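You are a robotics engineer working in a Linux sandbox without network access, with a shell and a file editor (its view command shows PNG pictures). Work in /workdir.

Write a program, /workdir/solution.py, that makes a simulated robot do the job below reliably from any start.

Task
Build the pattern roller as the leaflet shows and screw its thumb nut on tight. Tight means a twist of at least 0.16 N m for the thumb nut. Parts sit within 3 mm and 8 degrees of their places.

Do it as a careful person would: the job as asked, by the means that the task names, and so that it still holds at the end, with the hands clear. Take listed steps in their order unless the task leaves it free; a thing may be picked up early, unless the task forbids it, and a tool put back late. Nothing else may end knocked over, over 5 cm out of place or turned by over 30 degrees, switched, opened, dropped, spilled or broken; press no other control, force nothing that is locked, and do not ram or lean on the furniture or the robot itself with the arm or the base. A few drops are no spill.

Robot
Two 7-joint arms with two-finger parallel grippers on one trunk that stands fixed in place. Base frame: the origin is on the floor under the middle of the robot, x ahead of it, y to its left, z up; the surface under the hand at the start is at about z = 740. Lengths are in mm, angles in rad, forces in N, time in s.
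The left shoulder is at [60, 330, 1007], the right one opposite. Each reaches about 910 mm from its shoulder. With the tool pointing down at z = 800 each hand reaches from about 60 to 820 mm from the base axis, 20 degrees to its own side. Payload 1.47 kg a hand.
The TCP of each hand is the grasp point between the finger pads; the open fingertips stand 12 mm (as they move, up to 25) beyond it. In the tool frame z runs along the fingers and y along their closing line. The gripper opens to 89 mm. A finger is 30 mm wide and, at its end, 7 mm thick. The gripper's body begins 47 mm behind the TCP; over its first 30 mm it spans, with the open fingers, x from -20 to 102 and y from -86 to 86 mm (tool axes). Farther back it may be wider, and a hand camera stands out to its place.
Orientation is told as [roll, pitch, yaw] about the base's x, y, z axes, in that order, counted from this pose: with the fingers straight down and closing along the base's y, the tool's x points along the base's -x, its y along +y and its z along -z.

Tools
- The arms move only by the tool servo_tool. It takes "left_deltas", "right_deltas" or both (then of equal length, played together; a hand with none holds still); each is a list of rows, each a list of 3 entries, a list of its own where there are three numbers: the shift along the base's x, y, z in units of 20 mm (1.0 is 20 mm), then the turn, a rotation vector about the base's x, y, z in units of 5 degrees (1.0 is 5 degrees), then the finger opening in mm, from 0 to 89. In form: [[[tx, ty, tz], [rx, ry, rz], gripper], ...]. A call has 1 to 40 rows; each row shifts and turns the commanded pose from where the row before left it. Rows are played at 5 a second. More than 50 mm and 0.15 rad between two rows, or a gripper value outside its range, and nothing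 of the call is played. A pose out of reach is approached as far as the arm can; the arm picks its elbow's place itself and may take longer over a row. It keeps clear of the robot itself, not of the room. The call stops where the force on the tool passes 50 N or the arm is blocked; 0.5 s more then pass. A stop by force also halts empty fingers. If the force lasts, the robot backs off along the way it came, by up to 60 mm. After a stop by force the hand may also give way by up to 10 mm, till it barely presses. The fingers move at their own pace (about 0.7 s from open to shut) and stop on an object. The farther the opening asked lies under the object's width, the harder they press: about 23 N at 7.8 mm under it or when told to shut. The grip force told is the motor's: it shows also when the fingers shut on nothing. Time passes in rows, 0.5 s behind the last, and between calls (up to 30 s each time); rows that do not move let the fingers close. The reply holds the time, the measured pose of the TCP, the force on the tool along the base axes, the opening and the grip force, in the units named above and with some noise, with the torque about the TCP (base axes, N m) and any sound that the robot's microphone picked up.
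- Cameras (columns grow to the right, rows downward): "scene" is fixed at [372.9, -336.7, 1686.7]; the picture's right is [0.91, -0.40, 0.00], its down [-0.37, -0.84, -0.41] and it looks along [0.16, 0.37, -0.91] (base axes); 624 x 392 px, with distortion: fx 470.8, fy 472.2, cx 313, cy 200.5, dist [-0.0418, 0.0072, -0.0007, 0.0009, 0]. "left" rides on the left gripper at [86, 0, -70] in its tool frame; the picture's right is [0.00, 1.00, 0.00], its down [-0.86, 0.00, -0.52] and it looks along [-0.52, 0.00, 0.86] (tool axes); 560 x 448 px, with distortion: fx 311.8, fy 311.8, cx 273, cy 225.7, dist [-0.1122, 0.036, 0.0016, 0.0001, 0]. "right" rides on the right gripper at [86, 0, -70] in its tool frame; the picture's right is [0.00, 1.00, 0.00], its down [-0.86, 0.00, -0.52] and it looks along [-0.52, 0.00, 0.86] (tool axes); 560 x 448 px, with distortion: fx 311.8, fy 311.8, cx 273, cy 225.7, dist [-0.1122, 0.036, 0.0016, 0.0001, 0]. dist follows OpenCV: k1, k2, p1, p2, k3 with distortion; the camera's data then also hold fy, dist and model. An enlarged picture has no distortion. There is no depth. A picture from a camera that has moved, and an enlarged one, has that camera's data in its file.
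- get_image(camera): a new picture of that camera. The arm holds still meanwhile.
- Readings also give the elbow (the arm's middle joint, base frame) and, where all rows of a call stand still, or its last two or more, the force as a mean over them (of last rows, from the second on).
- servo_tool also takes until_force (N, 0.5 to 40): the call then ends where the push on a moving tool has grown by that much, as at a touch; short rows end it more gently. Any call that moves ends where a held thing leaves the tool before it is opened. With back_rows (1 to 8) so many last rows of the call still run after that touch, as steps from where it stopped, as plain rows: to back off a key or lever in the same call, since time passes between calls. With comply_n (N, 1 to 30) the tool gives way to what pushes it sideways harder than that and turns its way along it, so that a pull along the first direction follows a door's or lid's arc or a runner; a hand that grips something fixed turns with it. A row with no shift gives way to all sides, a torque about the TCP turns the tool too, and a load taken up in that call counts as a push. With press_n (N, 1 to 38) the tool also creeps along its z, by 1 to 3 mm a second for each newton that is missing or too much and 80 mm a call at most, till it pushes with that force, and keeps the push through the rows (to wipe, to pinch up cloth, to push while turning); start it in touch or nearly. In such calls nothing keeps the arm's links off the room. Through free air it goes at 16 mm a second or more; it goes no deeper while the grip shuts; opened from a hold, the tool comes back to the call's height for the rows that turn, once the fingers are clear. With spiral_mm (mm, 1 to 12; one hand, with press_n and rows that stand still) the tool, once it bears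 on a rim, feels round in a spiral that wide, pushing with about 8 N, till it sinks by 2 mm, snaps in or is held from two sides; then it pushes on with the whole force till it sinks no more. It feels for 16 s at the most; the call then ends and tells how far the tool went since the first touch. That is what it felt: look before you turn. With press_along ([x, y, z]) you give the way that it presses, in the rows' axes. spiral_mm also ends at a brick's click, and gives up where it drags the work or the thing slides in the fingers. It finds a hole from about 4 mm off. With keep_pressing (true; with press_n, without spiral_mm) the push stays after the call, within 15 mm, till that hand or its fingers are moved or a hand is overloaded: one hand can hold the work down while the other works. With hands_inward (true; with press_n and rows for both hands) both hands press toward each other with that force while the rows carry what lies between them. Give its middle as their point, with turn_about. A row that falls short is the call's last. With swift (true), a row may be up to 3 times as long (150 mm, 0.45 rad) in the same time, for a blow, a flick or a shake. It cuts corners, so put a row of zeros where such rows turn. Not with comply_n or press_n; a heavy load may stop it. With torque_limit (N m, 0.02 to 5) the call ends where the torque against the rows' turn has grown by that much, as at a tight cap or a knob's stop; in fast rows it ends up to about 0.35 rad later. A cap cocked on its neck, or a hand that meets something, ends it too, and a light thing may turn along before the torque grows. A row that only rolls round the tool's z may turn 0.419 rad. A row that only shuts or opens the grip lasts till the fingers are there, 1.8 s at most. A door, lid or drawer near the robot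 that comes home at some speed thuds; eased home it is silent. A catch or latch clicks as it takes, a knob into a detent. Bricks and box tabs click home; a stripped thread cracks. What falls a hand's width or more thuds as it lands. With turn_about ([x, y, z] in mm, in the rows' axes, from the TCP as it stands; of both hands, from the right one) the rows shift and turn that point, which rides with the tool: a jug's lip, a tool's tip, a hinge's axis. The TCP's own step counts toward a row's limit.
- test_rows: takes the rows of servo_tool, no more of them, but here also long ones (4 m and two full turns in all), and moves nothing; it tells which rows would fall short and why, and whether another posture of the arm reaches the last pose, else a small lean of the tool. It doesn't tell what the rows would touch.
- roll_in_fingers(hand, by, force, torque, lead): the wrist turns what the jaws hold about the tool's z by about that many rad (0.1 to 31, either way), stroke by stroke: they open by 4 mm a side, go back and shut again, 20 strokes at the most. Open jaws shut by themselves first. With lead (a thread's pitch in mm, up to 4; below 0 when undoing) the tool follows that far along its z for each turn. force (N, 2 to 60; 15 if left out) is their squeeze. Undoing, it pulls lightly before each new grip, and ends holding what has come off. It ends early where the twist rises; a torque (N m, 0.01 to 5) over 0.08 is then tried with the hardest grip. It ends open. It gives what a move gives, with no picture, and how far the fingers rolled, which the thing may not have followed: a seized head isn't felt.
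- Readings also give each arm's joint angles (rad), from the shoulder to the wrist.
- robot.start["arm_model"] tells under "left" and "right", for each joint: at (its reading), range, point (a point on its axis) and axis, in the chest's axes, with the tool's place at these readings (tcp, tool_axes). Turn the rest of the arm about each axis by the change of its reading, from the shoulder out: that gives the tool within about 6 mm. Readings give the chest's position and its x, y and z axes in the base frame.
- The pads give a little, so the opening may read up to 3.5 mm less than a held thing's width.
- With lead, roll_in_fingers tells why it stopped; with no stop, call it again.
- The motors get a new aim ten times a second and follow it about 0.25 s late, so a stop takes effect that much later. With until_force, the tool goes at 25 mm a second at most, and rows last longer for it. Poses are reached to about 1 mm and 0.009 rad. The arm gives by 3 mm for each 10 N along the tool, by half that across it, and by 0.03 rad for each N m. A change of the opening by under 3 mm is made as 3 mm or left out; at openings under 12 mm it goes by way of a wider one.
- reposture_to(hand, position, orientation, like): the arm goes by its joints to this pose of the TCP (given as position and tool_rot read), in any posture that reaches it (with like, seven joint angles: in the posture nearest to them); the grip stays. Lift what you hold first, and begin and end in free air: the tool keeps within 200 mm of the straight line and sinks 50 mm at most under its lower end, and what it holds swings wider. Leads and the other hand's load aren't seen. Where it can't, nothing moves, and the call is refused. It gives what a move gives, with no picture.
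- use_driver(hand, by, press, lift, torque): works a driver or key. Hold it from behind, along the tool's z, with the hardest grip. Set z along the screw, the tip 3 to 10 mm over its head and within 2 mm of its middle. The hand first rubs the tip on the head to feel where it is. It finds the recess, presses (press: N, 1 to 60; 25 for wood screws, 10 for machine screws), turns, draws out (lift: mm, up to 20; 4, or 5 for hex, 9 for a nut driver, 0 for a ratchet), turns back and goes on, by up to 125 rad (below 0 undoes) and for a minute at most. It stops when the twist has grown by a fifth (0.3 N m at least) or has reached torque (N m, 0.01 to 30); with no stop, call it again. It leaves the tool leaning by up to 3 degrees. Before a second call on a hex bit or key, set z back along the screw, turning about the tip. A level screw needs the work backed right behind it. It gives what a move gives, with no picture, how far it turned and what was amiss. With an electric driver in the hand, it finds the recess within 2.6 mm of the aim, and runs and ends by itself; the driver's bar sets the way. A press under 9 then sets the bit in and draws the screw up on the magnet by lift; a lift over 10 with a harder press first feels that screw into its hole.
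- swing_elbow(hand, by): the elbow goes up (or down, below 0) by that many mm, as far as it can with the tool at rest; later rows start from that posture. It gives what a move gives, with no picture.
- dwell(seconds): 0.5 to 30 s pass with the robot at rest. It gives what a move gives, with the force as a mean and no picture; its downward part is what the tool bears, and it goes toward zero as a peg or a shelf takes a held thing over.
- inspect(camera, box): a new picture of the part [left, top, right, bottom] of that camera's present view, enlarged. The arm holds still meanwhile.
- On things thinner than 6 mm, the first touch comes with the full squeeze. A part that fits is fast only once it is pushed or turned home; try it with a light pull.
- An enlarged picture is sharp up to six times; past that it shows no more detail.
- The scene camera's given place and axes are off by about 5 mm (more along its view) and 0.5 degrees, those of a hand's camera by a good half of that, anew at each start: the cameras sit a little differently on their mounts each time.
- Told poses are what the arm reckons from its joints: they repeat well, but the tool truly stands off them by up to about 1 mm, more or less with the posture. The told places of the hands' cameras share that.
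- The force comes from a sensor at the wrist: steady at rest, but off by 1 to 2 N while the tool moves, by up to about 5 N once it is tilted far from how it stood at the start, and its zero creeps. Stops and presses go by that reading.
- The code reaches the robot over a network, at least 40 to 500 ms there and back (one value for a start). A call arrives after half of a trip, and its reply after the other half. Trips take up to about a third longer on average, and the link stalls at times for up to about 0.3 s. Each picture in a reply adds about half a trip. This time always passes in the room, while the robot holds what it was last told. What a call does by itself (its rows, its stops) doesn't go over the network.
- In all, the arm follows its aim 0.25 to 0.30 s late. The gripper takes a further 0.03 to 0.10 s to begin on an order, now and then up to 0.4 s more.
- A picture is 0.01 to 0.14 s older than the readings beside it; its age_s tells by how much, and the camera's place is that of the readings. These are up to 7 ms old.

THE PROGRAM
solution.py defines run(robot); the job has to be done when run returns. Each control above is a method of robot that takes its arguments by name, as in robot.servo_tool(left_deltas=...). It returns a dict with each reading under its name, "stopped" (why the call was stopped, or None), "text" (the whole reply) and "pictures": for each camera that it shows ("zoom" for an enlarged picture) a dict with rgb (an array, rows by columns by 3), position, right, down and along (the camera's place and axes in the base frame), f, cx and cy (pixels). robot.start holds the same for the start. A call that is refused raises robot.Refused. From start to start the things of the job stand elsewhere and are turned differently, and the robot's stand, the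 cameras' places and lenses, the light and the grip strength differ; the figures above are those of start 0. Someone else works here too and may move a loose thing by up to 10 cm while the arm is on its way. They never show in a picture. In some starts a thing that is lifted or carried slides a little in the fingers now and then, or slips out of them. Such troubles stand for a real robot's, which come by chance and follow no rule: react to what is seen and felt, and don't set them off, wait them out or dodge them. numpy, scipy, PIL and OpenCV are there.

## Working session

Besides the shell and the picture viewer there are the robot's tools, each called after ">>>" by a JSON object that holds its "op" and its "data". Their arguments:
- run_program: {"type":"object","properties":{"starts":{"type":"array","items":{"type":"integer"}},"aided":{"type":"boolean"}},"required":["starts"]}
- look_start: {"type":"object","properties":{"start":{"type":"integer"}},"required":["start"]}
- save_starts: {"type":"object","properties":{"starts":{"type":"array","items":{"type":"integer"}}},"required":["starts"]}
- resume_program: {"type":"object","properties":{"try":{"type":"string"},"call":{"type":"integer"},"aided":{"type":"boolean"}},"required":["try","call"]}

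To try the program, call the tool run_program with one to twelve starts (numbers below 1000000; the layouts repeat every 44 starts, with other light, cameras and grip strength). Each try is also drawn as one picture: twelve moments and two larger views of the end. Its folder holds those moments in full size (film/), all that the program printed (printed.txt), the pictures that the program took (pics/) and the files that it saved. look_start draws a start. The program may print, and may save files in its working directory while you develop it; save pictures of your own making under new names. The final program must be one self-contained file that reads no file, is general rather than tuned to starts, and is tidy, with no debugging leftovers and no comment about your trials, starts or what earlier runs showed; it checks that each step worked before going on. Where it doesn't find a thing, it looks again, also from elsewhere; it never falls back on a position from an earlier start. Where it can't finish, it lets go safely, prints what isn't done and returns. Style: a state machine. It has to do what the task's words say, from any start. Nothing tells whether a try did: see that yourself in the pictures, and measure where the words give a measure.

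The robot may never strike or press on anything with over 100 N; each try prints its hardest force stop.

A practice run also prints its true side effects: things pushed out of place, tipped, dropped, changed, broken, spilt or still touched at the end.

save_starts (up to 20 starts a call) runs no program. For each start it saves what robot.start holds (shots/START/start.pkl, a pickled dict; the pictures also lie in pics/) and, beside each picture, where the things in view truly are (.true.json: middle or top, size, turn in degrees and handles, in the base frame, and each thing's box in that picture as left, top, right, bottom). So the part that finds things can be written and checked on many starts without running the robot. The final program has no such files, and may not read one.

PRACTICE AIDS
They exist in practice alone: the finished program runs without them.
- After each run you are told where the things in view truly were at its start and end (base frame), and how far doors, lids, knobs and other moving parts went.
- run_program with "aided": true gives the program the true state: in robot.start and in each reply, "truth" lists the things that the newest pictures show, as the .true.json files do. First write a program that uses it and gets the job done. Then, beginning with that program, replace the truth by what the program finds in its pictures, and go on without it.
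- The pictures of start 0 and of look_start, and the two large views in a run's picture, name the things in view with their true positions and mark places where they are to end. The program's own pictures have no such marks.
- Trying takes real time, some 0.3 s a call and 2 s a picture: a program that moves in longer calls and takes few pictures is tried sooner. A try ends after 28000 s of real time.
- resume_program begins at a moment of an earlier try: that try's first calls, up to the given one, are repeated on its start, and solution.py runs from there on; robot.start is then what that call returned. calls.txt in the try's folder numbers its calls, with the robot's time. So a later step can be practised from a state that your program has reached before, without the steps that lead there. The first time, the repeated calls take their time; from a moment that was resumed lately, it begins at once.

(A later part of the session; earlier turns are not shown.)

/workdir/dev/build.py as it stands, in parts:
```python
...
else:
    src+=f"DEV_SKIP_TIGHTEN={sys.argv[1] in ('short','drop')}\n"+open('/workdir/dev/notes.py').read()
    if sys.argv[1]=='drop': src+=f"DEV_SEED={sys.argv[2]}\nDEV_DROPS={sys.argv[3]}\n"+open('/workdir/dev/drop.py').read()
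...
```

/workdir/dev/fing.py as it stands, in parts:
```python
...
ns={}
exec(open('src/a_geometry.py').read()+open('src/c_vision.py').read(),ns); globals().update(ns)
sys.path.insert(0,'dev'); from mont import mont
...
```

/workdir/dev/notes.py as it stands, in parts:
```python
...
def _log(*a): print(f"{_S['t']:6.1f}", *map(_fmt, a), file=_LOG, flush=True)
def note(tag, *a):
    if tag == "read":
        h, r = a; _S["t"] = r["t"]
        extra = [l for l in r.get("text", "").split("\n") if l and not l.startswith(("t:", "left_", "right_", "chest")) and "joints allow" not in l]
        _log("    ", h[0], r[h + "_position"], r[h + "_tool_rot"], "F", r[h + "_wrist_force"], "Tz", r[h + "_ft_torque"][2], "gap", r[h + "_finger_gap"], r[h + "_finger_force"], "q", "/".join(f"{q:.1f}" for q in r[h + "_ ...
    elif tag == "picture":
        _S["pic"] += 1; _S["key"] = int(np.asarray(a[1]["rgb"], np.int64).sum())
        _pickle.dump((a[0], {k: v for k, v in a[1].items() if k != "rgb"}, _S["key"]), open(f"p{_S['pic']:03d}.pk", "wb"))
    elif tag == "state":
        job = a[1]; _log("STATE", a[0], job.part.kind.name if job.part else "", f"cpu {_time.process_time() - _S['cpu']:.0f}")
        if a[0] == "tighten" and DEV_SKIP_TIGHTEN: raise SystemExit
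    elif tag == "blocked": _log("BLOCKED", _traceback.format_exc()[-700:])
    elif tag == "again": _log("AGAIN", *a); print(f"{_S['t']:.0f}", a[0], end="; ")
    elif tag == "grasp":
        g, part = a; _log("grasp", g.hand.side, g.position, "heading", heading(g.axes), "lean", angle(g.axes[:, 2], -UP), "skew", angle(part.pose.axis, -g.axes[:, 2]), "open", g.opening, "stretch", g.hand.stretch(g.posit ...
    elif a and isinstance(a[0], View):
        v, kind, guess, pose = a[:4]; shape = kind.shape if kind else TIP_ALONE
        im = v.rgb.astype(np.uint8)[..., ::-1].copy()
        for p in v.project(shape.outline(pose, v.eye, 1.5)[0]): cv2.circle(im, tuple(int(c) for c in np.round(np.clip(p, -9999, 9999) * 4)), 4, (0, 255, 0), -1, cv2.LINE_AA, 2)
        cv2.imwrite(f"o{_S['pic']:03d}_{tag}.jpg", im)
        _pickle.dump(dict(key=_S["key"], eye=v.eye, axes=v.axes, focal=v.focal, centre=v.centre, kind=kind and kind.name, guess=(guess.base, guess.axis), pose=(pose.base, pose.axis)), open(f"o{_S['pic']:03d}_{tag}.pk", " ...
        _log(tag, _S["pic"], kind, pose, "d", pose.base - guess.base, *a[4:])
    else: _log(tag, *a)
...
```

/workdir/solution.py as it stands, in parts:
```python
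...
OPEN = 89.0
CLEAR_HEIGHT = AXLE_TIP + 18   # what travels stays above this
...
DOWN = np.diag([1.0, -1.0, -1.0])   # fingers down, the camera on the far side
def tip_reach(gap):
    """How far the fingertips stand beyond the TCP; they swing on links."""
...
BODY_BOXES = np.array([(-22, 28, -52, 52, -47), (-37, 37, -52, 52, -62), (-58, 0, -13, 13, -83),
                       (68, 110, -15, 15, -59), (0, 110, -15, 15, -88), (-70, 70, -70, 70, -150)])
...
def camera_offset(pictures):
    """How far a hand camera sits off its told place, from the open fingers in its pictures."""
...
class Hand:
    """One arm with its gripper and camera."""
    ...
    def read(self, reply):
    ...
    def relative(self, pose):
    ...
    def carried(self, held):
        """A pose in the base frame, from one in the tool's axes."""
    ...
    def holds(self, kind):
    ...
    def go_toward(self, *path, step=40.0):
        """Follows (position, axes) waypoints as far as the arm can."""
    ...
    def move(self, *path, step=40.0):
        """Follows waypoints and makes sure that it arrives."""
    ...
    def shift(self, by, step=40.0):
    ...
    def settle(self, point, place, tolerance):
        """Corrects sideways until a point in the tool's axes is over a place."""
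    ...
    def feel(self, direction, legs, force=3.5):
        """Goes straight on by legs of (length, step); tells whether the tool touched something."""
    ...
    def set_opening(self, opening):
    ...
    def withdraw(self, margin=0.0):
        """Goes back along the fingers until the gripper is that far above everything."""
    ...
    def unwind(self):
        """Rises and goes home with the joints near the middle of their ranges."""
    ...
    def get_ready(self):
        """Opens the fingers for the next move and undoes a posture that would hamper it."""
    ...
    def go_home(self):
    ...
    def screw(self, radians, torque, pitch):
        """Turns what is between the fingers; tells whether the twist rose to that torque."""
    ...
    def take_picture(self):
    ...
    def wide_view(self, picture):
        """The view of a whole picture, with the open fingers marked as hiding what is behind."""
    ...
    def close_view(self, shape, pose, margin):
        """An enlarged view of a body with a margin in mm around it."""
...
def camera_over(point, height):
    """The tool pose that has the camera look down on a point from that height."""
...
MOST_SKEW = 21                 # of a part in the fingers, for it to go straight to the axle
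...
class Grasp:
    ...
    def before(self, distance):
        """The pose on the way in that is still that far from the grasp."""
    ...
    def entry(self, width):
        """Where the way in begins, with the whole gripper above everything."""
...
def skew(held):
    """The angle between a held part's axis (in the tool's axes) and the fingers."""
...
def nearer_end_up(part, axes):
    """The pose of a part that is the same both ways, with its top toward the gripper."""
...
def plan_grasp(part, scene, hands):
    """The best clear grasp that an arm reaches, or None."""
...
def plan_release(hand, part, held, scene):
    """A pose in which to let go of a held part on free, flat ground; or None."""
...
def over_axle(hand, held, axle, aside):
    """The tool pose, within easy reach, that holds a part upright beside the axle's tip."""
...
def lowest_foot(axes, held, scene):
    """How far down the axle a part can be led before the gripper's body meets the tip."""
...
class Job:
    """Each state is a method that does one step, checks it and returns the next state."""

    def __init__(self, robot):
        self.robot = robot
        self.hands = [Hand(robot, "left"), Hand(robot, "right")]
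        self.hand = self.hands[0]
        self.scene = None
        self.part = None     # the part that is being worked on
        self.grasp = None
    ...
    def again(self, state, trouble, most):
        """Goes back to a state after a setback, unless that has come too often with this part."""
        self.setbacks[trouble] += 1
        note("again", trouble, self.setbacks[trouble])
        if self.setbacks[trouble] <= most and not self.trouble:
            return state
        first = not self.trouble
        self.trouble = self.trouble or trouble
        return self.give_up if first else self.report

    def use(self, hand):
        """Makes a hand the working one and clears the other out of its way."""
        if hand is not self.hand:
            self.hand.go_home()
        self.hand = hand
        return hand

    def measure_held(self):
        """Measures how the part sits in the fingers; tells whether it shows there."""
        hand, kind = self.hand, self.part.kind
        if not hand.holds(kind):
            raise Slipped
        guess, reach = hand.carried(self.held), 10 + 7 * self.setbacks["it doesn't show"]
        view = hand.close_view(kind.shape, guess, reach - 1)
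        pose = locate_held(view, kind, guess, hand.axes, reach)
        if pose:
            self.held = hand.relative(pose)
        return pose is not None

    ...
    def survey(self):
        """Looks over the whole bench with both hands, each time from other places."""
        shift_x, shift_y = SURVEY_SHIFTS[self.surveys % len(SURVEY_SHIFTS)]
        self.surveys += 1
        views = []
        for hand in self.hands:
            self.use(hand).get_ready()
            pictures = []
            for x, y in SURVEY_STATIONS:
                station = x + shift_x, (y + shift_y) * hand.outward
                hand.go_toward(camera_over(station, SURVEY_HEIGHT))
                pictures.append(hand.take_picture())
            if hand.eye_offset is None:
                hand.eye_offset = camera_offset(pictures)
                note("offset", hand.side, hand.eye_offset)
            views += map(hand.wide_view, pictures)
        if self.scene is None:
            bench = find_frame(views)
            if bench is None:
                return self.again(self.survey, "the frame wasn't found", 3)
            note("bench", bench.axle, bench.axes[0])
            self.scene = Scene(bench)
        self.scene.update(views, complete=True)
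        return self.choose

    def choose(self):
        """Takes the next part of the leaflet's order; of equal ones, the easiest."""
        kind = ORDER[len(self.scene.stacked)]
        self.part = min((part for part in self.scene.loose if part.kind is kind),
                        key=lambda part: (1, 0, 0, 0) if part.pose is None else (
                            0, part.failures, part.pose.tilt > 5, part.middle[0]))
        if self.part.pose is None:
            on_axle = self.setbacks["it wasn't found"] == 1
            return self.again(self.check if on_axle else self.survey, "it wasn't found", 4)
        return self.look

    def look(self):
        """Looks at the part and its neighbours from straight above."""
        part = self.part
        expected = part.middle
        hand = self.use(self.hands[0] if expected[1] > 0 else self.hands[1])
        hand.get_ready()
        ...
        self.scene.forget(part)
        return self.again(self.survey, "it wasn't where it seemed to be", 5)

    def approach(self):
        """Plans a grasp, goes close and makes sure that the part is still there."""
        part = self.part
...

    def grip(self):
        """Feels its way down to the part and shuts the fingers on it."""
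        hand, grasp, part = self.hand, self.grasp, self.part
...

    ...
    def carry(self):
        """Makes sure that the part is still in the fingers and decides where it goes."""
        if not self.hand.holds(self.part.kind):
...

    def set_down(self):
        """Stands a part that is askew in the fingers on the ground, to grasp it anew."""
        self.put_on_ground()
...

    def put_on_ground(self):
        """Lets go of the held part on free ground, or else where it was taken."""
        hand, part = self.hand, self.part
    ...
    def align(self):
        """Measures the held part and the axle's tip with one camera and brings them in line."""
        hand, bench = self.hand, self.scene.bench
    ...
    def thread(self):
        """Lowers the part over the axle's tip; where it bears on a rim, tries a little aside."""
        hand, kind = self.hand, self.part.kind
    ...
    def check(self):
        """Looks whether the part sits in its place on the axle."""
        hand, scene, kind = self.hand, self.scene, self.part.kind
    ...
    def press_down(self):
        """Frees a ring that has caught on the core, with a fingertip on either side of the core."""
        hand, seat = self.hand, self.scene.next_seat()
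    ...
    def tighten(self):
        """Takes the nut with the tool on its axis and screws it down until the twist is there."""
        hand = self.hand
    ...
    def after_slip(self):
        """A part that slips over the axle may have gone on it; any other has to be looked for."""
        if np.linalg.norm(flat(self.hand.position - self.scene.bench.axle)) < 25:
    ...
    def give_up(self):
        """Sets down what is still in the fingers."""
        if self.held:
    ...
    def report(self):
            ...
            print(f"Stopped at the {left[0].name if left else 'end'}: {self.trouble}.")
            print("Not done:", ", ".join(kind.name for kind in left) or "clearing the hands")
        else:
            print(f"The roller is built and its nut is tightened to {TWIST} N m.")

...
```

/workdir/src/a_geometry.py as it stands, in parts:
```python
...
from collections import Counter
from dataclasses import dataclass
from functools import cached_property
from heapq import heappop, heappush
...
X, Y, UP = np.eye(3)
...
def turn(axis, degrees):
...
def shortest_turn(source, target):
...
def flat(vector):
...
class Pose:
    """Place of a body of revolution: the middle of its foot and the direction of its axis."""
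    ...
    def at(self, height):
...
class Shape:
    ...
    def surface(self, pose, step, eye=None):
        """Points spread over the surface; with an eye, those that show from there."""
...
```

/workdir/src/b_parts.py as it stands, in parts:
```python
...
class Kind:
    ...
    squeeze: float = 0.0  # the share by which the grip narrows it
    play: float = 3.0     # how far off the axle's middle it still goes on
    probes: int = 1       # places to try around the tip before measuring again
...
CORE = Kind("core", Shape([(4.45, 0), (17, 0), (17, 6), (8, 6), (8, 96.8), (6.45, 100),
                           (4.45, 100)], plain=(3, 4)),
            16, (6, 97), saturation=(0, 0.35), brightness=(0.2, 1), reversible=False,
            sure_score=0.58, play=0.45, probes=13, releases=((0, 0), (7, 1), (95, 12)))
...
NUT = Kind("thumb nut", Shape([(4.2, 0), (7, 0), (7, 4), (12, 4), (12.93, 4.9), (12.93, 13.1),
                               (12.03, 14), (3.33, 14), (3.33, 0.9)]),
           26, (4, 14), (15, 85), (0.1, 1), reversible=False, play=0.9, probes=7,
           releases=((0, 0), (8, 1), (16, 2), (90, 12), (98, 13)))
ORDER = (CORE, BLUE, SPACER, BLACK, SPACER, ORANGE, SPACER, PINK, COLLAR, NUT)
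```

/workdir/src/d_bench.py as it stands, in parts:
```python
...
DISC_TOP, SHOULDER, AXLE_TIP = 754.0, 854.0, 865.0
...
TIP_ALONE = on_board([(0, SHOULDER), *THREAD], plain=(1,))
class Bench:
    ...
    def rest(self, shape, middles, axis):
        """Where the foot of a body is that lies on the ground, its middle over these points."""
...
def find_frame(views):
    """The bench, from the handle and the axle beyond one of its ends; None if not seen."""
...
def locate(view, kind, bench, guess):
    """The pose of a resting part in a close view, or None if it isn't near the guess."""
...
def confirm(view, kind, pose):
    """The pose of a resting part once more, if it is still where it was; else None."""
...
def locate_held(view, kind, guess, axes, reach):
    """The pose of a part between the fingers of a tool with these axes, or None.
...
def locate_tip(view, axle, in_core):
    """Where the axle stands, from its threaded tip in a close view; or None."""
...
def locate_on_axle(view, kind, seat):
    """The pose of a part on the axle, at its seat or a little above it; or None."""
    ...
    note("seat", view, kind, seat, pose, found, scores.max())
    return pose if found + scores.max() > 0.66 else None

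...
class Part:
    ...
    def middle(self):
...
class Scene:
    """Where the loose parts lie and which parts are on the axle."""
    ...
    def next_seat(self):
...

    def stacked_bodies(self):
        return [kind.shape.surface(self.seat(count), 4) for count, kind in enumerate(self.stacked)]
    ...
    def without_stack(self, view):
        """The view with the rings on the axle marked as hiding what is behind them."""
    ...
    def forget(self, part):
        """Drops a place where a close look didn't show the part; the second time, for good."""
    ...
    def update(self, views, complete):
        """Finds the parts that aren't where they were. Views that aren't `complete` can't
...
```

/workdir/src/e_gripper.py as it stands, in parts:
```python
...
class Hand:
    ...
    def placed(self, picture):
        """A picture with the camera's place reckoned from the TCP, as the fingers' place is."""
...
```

```bash
cd /workdir && cat > src/g_job.py <<'E'
# ------------------------------------------------------------------------- the state machine

SURVEY_HEIGHT, LOOK_HEIGHT = 1060, 1010
SURVEY_STATIONS = ((480, 390), (690, 390), (690, 230), (480, 230), (480, 70), (690, 70))
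SURVEY_SHIFTS = ((0, 0), (-70, 70), (-140, -20), (-110, 150), (40, -60))
THREAD_START = 860.0   # the nut's foot when it meets the thread
THREAD_PITCH = 1.0
TWIST = 0.22           # N m, with a margin over the 0.16 that is asked
PROBES = [np.zeros(3)] + [radius * turn(UP, degrees + start) @ X
                          for radius, start in ((1.5, 0), (2.7, 30))
                          for degrees in (0, 180, 60, 240, 120, 300)]


class Setback(Enum):
    """What can go wrong, and how often it may with one part."""
    NO_FRAME = "the frame wasn't found", 3
    NOT_FOUND = "it wasn't found", 4
    MISTAKEN = "it wasn't where it seemed to be", 5
    ELSEWHERE = "it lay elsewhere", 6
    MOVED = "it had moved", 1
    NO_ROOM = "there was no room to grasp it", 3
    MISSED = "the fingers missed it", 4
    ASKEW = "it couldn't be grasped straight", 6
    SLIPPED = "it slipped out of the fingers", 5
    SWUNG = "it swung in the fingers", 5
    NOT_SHOWN = "it or the axle's tip didn't show", 2
    NOT_THREADED = "it didn't go on the axle", 5
    STUCK = "it stuck on the core", 2
    NOT_SEATED = "it wasn't in its place on the axle", 6
    NOT_TIGHT = "it didn't get tight in its place", 2
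    BLOCKED = "the arm couldn't go its way", 4

    def __init__(self, words, most):
        self.words, self.most = words, most


class Job:
    """Each state is a method that does one step, checks it and returns the next state."""

    def __init__(self, robot):
        self.robot = robot
        self.hands = [Hand(robot, "left"), Hand(robot, "right")]
        self.hand = self.hands[0]
        self.scene = None
        self.part = None      # the part that is being worked on
        self.grasp = None     # how that part was taken
        self.held = None      # its pose in the tool's axes, while it is in the fingers
        self.placed = False   # whether it has been let go on the axle
        self.tight = None     # whether the last screwing ended at the twist
        self.surveys = 0
        self.setbacks = Counter()
        self.given_up = False

    def run(self):
        state = self.start
        while state:
            note("state", state.__name__, self)
            try:
                state = state()
            except Slipped:
                self.held = None
                state = self.again(self.after_slip, Setback.SLIPPED)
            except (Blocked, self.robot.Refused):
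                note("blocked")
                state = self.again(self.after_block, Setback.BLOCKED)

    def again(self, state, setback):
        """Goes back to a state after a setback, unless that has come too often with this part."""
        print(f"{self.part.kind.name if self.part else 'start'}: {setback.words}")
        self.setbacks[setback] += 1
        note("again", setback.name, self.setbacks[setback])
        if self.given_up:
            return self.report
        return state if self.setbacks[setback] <= setback.most else self.give_up

    def use(self, hand):
        """Makes a hand the working one and clears the other out of its way."""
        if hand is not self.hand:
            self.hand.go_home()
        self.hand = hand
        return hand

    def foot_height(self):
        return self.hand.carried(self.held).base[2]

    def measure_held(self):
        """Measures how the part sits in the fingers; tells whether it shows there."""
        hand, kind = self.hand, self.part.kind
        if not hand.holds(kind):
            raise Slipped
        guess, reach = hand.carried(self.held), 10 + 7 * self.setbacks[Setback.NOT_SHOWN]
        view = hand.close_view(kind.shape, guess, reach - 1)
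        pose = locate_held(view, kind, guess, hand.axes, reach)
        if pose:
            self.held = hand.relative(pose)
        return pose is not None

    def put_on_ground(self):
        """Lets go of the held part on free ground, or else where it was taken."""
        hand, part = self.hand, self.part
        hand.move((np.r_[(2 * hand.position + hand.home)[:2] / 3, hand.position[2]], DOWN))
        self.measure_held()
        release = plan_release(hand, part, self.held, self.scene) or self.grasp
        note("grasp", release, part)
        hand.move((np.r_[release.position[:2], hand.position[2]], release.axes),
                  (release.position + 20 * UP, release.axes))
        hand.feel(-UP, [(14, 3), (6.5, 1.2)], force=2.5)
        part.pose = hand.carried(self.held)
        axis = UP if part.pose.tilt < 45 else part.pose.axis
        part.pose = Pose(self.scene.bench.rest(part.kind.shape, part.middle, axis), axis)
        self.held = None
        hand.set_opening(release.opening)
        hand.withdraw()

    # The states.

    def start(self):
        for hand in self.hands:
            hand.unwind()
        return self.survey

    def survey(self):
        """Looks over the whole bench with both hands, each time from other places."""
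        shift_x, shift_y = SURVEY_SHIFTS[self.surveys % len(SURVEY_SHIFTS)]
        self.surveys += 1
        views = []
        for hand in self.hands:
            self.use(hand).get_ready()
            pictures = []
            for x, y in SURVEY_STATIONS:
                station = x + shift_x, (y + shift_y) * hand.outward
                hand.go_toward(camera_over(station, SURVEY_HEIGHT))
                pictures.append(hand.take_picture())
            if hand.eye_offset is None:
                hand.eye_offset = camera_offset(pictures)
                note("offset", hand.side, hand.eye_offset)
            views += map(hand.wide_view, pictures)
        if self.scene is None:
            bench = find_frame(views)
            if bench is None:
                return self.again(self.survey, Setback.NO_FRAME)
            note("bench", bench.axle, bench.axes[0])
            self.scene = Scene(bench)
        self.scene.update(views, complete=True)
        return self.choose

    def choose(self):
        """Takes the next part of the leaflet's order; of equal ones, the easiest."""
        kind = ORDER[len(self.scene.stacked)]
        parts = [part for part in self.scene.loose if part.kind is kind]
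        self.part = min((part for part in parts if part.pose), default=parts[0],
                        key=lambda part: (part.failures, part.pose.tilt > 5, part.middle[0]))
        if self.part.pose:
            return self.look
        try_axle = self.setbacks[Setback.NOT_FOUND] == 1
        return self.again(self.check if try_axle else self.survey, Setback.NOT_FOUND)

    def look(self):
        """Looks at the part and its neighbours from above; after a failure, from a new side."""
        part = self.part
        expected = part.middle
        hand = self.use(self.hands[0] if expected[1] > 0 else self.hands[1])
        hand.get_ready()
        aside = 30 * min(part.failures, 1) * turn(UP, 110 * part.failures) @ X
        hand.go_toward(camera_over(expected + aside, LOOK_HEIGHT))
        self.scene.update([hand.wide_view(hand.take_picture())], complete=False)
        if np.linalg.norm(part.middle - expected) > 40:
            return self.again(self.look, Setback.ELSEWHERE)
        view = hand.close_view(part.kind.shape, part.pose, 18)
        pose = locate(view, part.kind, self.scene.bench, part.pose)
        if pose:
            part.pose = pose
            return self.approach
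        part.failures += 1
        self.scene.forget(part)
        return self.again(self.survey, Setback.MISTAKEN)

    def approach(self):
        """Plans a grasp, goes close and makes sure that the part is still there."""
        part = self.part
        others = [hand for hand in self.hands if hand is not self.hand]
        grasp = self.grasp = plan_grasp(part, self.scene, [self.hand, *others])
        if grasp is None:
            part.failures += 1
            return self.again(self.choose, Setback.NO_ROOM)
        note("grasp", grasp, part)
        hand = self.use(grasp.hand)
        hand.opening = grasp.opening
        hand.move(grasp.entry(part.kind.width), grasp.before(45))
        view = self.scene.without_stack(hand.close_view(part.kind.shape, part.pose, 10))
        pose = confirm(view, part.kind, part.pose)
        if pose:
            before, part.pose = part.middle, pose
            grasp.position = grasp.position + part.middle - before
        elif not self.setbacks[Setback.MOVED]:
            hand.withdraw()
            return self.again(self.look, Setback.MOVED)
        return self.grip

    def grip(self):
        """Feels its way down to the part and shuts the fingers on it."""
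        hand, grasp, part = self.hand, self.grasp, self.part
        hand.move(grasp.before(20), step=10)
        forward = grasp.axes[:, 2]
        way = (grasp.position - hand.position) @ forward
        touched = hand.feel(forward, [(way - 6, 3), (6, 1.5)])
        if (grasp.position - hand.position) @ forward < 2.5:
            if touched:
                hand.shift(-0.8 * forward)
            hand.set_opening(part.kind.width - 10)
            if hand.holds(part.kind):
                self.held = hand.relative(nearer_end_up(part, hand.axes))
                return self.lift
            hand.set_opening(grasp.opening)
        hand.withdraw()
        part.failures += 1
        return self.again(self.look, Setback.MISSED)

    def lift(self):
        """Raises the part so far that it clears everything however the tool turns."""
        hand = self.hand
        hand.shift(25 * UP, step=12)
        size = np.linalg.norm(self.part.kind.shape.surface(self.held, 5), axis=1).max()
        hand.withdraw(margin=size - tip_reach(hand.gap))
        return self.carry

    def carry(self):
        """Makes sure that the part is still in the fingers and decides where it goes."""
        if not self.hand.holds(self.part.kind):
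            raise Slipped
        return self.set_down if skew(self.held) > MOST_SKEW else self.align

    def set_down(self):
        """Stands a part that is askew in the fingers on the ground, to grasp it anew."""
        self.put_on_ground()
        return self.again(self.look, Setback.ASKEW)

    def align(self):
        """Measures the held part and the axle's tip with one camera and brings them in line."""
        hand, bench = self.hand, self.scene.bench
        aside = self.part.kind.shape.radius + 16 + 10 * self.setbacks[Setback.NOT_SHOWN]
        hand.move(over_axle(hand, self.held, bench.axle, aside))
        if not self.measure_held():
            return self.again(self.align, Setback.NOT_SHOWN)
        if skew(self.held) > MOST_SKEW + 5:
            return self.set_down
        if hand.carried(self.held).tilt > 8:
            return self.again(self.align, Setback.SWUNG)
        view = hand.close_view(TIP_ALONE, Pose(bench.axle, UP), 16)
        axle = locate_tip(view, bench.axle, in_core=bool(self.scene.stacked))
        if axle is None:
            return self.again(self.align, Setback.NOT_SHOWN)
        bench.axle = axle
        axes = shortest_turn(hand.carried(self.held).axis, UP) @ hand.axes
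        hand.move(*[(np.r_[axle[:2], height] - axes @ self.held.base, axes)
                    for height in (CLEAR_HEIGHT, AXLE_TIP + 5)], step=15)
        return self.thread

    def thread(self):
        """Lowers the part over the axle's tip; where it bears on a rim, tries a little aside."""
        hand, kind = self.hand, self.part.kind
        goal = THREAD_START if kind is NUT else SHOULDER - 5
        for probe in PROBES[:kind.probes]:
            hand.settle(self.held.base, self.scene.bench.axle + kind.play * probe, 0.7 * kind.play)
            hand.feel(-UP, [(self.foot_height() - goal + 2, 1.5)])
            note("thread", kind.name, goal, hand.carried(self.held), self.scene.bench.axle)
            if self.foot_height() < goal + 2.4:
                return self.let_go if kind is NUT else self.lower
            hand.shift(2.5 * UP)
        hand.shift((CLEAR_HEIGHT - self.foot_height()) * UP)
        return self.again(self.align, Setback.NOT_THREADED)

    def lower(self):
        """Leads the part down the axle as far as the gripper can; more firmly if it catches."""
        lowest = lowest_foot(self.hand.axes, self.held, self.scene)
        for force in (7, 16):
            way = self.foot_height() - lowest
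            if way > 2.5:
                self.hand.feel(-UP, [(way - 4, 5), (min(way, 4) + 1, 1.5)], force=force)
                note("thread", "low", lowest, self.hand.carried(self.held), self.scene.bench.axle)
        return self.let_go

    def let_go(self):
        self.held, self.placed = None, True
        self.hand.set_opening(OPEN)
        return self.check

    def check(self):
        """Looks whether the part sits in its place on the axle."""
        hand, kind, seat = self.hand, self.part.kind, self.scene.next_seat()
        axes = shortest_turn(hand.axes[:, 2], -UP) @ hand.axes
        station = np.r_[seat.base[:2], CLEAR_HEIGHT + 25] + 25 * axes[:, 0]
        hand.opening = OPEN
        hand.move((np.r_[hand.position[:2], max(hand.position[2], station[2])], hand.axes),
                  (station, axes))
        pose = self.part.pose = locate_on_axle(hand.close_view(kind.shape, seat, 20), kind, seat)
        proud = pose.base[2] - seat.base[2] if pose else np.inf
        if kind is NUT and pose:
            if self.tight is None:
                return self.tighten
            if self.tight and proud < 2.5:
                return self.next_part
            return self.again(self.tighten, Setback.NOT_TIGHT)
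        if proud < 4.5:
            return self.next_part
        self.part.pose = None
        on_core = kind.reversible and (pose or self.placed or self.setbacks[Setback.NOT_FOUND])
        if on_core and self.setbacks[Setback.STUCK] < Setback.STUCK.most:
            return self.again(self.press_down, Setback.STUCK)
        self.placed = False
        return self.again(self.survey, Setback.NOT_SEATED)

    def next_part(self):
        self.scene.stack(self.part)
        self.placed = False
        self.setbacks.clear()
        return self.choose if self.scene.loose else self.finish

    def press_down(self):
        """Frees a ring that has caught on the core, with a fingertip on either side of the core."""
        hand, seat = self.hand, self.scene.next_seat()
        axes = turn(UP, -90 * hand.outward * (self.setbacks[Setback.STUCK] - 1)) @ DOWN
        hand.opening = CORE.width + 6
        hand.move((np.r_[seat.base[:2], hand.position[2]], axes))
        lowest = max(seat.at(self.part.kind.shape.height)[2] + tip_reach(hand.opening),
                     AXLE_TIP + BODY_BOXES[0, 4] + 4)
        hand.feel(-UP, [(hand.position[2] - lowest, 2.5)], force=8)
        hand.set_opening(OPEN)
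        return self.check

    def tighten(self):
        """Takes the nut with the tool on its axis and screws it down until the twist is there."""
        hand = self.hand
        tips = self.part.pose.base[2] + NUT.held[0] - 1
        position = np.r_[self.part.pose.base[:2], tips + tip_reach(NUT.width)]
        axes = shortest_turn(hand.axes[:, 2], -UP) @ hand.axes
        hand.opening = NUT.width + 14
        hand.move((np.r_[position[:2], hand.position[2]], axes), (position, axes), step=15)
        hand.settle(np.zeros(3), position, 0.5)
        self.tight = any(hand.screw(25, TWIST, THREAD_PITCH) for _ in range(3))
        return self.check

    def after_slip(self):
        """A part that slips over the axle may have gone on it; any other has to be looked for."""
        if np.linalg.norm(flat(self.hand.position - self.scene.bench.axle)) < 25:
            self.hand.set_opening(OPEN)
            return self.check
        self.part.pose = None
        self.hand.withdraw()
        return self.survey

    def after_block(self):
        """Starts over from a free posture."""
        self.hand.unwind()
        if self.held:
            return self.carry
        return self.check if self.placed else self.survey

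    def give_up(self):
        """Sets down what is still in the fingers."""
        self.given_up = True
        if self.held:
            self.hand.unwind()
            self.put_on_ground()
        return self.finish

    def finish(self):
        self.hand.unwind()
        return self.report

    def report(self):
        left = ORDER[len(self.scene.stacked) if self.scene else 0:]
        if left:
            print("Not done:", ", ".join(kind.name for kind in left))
        else:
            print(f"The roller is built and its nut is tightened to {TWIST} N m.")


def run(robot):
    Job(robot).run()
E
python - <<'E'
def sub(f,a,b):
    s=open(f).read(); assert s.count(a)==1,(f,a,s.count(a)); open(f,'w').write(s.replace(a,b))
sub('src/a_geometry.py',"from functools import","from enum import Enum\nfrom functools import")
sub('src/b_parts.py',"play: float = 3.0 ","play: float = 0.7 ")
D='src/d_bench.py'
sub(D,"found + scores.max() > 0.66","found + scores.max() > 0.58")
sub(D,'''    def stacked_bodies(self):''','''    def stack(self, part):
        self.loose.remove(part)
        self.stacked.append(part.kind)
        self.mistaken.clear()

    def stacked_bodies(self):''')
sub('dev/notes.py',''' print(f"{_S['t']:.0f}", a[0], end="; ")''','')
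sub('dev/notes.py','''_log("AGAIN", *a);''','''_log("AGAIN", *a)''')
E
python dev/build.py final; awk 'length>100{print FNR": "length": "$0}' solution.py; sed -n '/^class Hand/,/^def camera_over/p' solution.py
```

```text
1645 lines
class Hand:
    """One arm with its gripper and camera."""
    WRIST_BEHIND, WRIST_ASIDE, ARM_LENGTH = 247, 76, 649
    MID_JOINTS = [0.4, -0.4, -0.25, 2.05, -0.1, 1.45, 0.1]

    def __init__(self, robot, side):
        self.robot, self.side = robot, side
        self.outward = 1 if side == "left" else -1
        self.shoulder = np.array([60, 330 * self.outward, 1007])
        self.home = np.array([380, 360 * self.outward, 1030])
        self.lens = robot.start["pictures"][side]
        self.eye_offset = None
        self.opening = OPEN
        self.read(robot.start)

    def read(self, reply):
        self.position = np.array(reply[f"{self.side}_position"], float)
        rotation = Rotation.from_euler("xyz", reply[f"{self.side}_tool_rot"]).as_matrix()
        self.axes = rotation @ np.diag([-1.0, 1.0, -1.0])
        self.gap = reply[f"{self.side}_finger_gap"]
        self.joints = np.array(reply[f"{self.side}_joint angles"])
        return reply.get("stopped") or ""

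    def relative(self, pose):
        return Pose((pose.base - self.position) @ self.axes, pose.axis @ self.axes)

    def carried(self, held):
        """A pose in the base frame, from one in the tool's axes."""
        return Pose(self.position + self.axes @ held.base, self.axes @ held.axis)

    def holds(self, kind):
        return -4 < self.gap - kind.width < 2.5

    def stretch(self, position, axes):
        """The share of the arm's length that a pose takes."""
        arm = axes.T @ (position - self.shoulder)
        return np.hypot(arm[2] - self.WRIST_BEHIND,
                        np.hypot(*arm[:2]) - self.WRIST_ASIDE) / self.ARM_LENGTH

    def row(self, shift=(0, 0, 0), rotation=(0, 0, 0)):
        return [[float(mm) / 20 for mm in shift], [float(degrees) / 5 for degrees in rotation],
                float(self.opening)]

    def rows(self, path, step, swing=8.0):
        """Rows through (position, axes) waypoints, each at most `step` mm and `swing` degrees."""
        rows = []
        for (start, before), (end, after) in zip([(self.position, self.axes), *path], path):
            rotation = np.degrees(Rotation.from_matrix(after @ before.T).as_rotvec())
            shift = end - start
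            count = int(max(np.linalg.norm(shift) / step, np.linalg.norm(rotation) / swing)) + 1
            rows += [self.row(shift / count, rotation / count)] * count
        return rows

    def play(self, rows, **options):
        """Plays rows; tells whether they ended at a touch that the options ask for."""
        for first in range(0, len(rows), 40):
            stopped = self.read(self.robot.servo_tool(
                **{f"{self.side}_deltas": rows[first:first + 40]}, **options))
            if "left the tool" in stopped:
                raise Slipped
            if stopped and not options:
                raise Blocked
            if stopped:
                return True
        return False

    def go_toward(self, *path, step=40.0):
        """Follows (position, axes) waypoints as far as the arm can."""
        self.play(self.rows(path, step) + [self.row()])

    def move(self, *path, step=40.0):
        """Follows waypoints and makes sure that it arrives."""
        self.go_toward(*path, step=step)
        position, axes = path[-1]
        if np.linalg.norm(position - self.position) > 6 or np.abs(axes - self.axes).max() > 0.06:
            raise Blocked

    def shift(self, by, step=40.0):
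        self.move((self.position + by, self.axes), step=step)

    def settle(self, point, place, tolerance):
        """Corrects sideways until a point in the tool's axes is over a place."""
        for _ in range(2):
            error = flat(place - self.position - self.axes @ point)
            if np.linalg.norm(error) > tolerance:
                self.shift(error)

    def feel(self, direction, legs, force=3.5):
        """Goes straight on by legs of (length, step); tells whether the tool touched something."""
        rows = []
        for length, step in legs:
            count = int(np.ceil(max(length, 0) / step))
            rows += [self.row(direction * length / max(count, 1))] * count
        return self.play(rows, until_force=force)

    def set_opening(self, opening):
        self.opening = min(opening, OPEN)
        self.play([self.row()] * 3)

    def withdraw(self, margin=0.0):
        """Goes back along the fingers until the gripper is that far above everything."""
        lowest = self.position[2] + (underside(self.gap, self.gap) @ self.axes[2]).min()
        if lowest < CLEAR_HEIGHT + margin - 2:
            way = (CLEAR_HEIGHT + margin - lowest) / max(-self.axes[2, 2], 0.4)
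            self.shift(-way * self.axes[:, 2])

    def unwind(self):
        """Rises and goes home with the joints near the middle of their ranges."""
        if self.position[2] < self.home[2] - 30:
            self.go_toward((np.r_[self.position[:2], self.home[2]], self.axes), step=20)
        self.read(self.robot.reposture_to(hand=self.side, position=self.home.tolist(),
                                          orientation=[0, 0, np.pi], like=self.MID_JOINTS))

    def get_ready(self):
        """Opens the fingers for the next move and undoes a posture that would hamper it."""
        self.opening = OPEN
        if np.abs(self.joints - self.MID_JOINTS).max() > 1.6:
            self.unwind()

    def go_home(self):
        self.get_ready()
        if np.linalg.norm(self.position - self.home) > 10:
            self.move((self.home, DOWN))

    def can_reach(self, *path):
        reply = self.robot.test_rows(**{f"{self.side}_deltas": self.rows(path, 150, 30)})
        return "every row is in reach" in reply["text"]

    def screw(self, radians, torque, pitch):
        """Turns what is between the fingers; tells whether the twist rose to that torque."""
        stopped = self.read(self.robot.roll_in_fingers(hand=self.side, by=radians, force=10,
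                                                       torque=torque, lead=pitch))
        self.opening = self.gap
        return "rose to the torque" in stopped

    def placed(self, picture):
        """A picture with the camera's place reckoned from the TCP, as the fingers' place is."""
        return {**picture, "position": self.position + tool_axes(picture) @ CAMERA_AT}

    def take_picture(self):
        return self.placed(self.robot.get_image(camera=self.side)["pictures"][self.side])

    def view(self, picture):
        """The view of a picture, from where the camera truly sits."""
        return View(picture, tool_axes(picture) @ self.eye_offset)

    def wide_view(self, picture):
        """The view of a whole picture, with the open fingers marked as hiding what is behind."""
        view, axes = self.view(picture), tool_axes(picture)
        tcp = picture["position"] - axes @ CAMERA_AT
        for (x0, x1, y0, y1, front), side in product(finger_boxes(OPEN, OPEN)[:3], (-1, 1)):
            corners = product((x0, x1), (side * (y0 - 1), side * y1), (front, front - 28))
            view.cover(tcp + np.array(list(corners)) @ axes.T)
        return view

    def close_view(self, shape, pose, margin):
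        """An enlarged view of a body with a margin in mm around it."""
        whole = View(in_tool_axes(self.lens), self.eye_offset)
        points = shape.surface(self.relative(pose), 5)
        pixels = whole.project(points)
        size = np.array(whole.clear.shape[::-1])
        half = np.ptp(pixels, axis=0) / 2 + margin * whole.scale(points.mean(0))
        half = size * np.clip((half / size).max(), 1 / 12, 1 / 2)
        middle = np.clip((pixels.min(0) + pixels.max(0)) / 2, half, size - half)
        box = [int(edge) for edge in np.r_[middle - half, middle + half]]
        reply = self.robot.inspect(camera=self.side, box=box)
        return self.view(self.placed(reply["pictures"]["zoom"]))


def camera_over(point, height):
```

```bash
cd /workdir && python - <<'E'
def sub(f,a,b):
    s=open(f).read(); assert s.count(a)==1,(f,a,s.count(a)); open(f,'w').write(s.replace(a,b))
G='src/g_job.py'
sub('src/a_geometry.py',"from dataclasses import","from contextlib import suppress\nfrom dataclasses import")
sub(G,'''        if self.held:
            self.hand.unwind()
            self.put_on_ground()
        return self.finish
''','''        if self.held:
            with suppress(Slipped, Blocked, self.robot.Refused):
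                self.hand.unwind()
                self.put_on_ground()
        return self.finish
''')
sub(G,'''        kind = ORDER[len(self.scene.stacked)]
        parts =''','''        if not self.scene.loose:
            return self.finish
        kind = ORDER[len(self.scene.stacked)]
        parts =''')
sub(G,"        return self.choose if self.scene.loose else self.finish\n","        return self.choose\n")
s=open('src/e_gripper.py').read().replace('def placed(self','def from_tcp(self').replace('self.placed(','self.from_tcp('); open('src/e_gripper.py','w').write(s)
E
python dev/build.py final; cp solution.py dev/final_v1.py
```

```text
1649 lines
```

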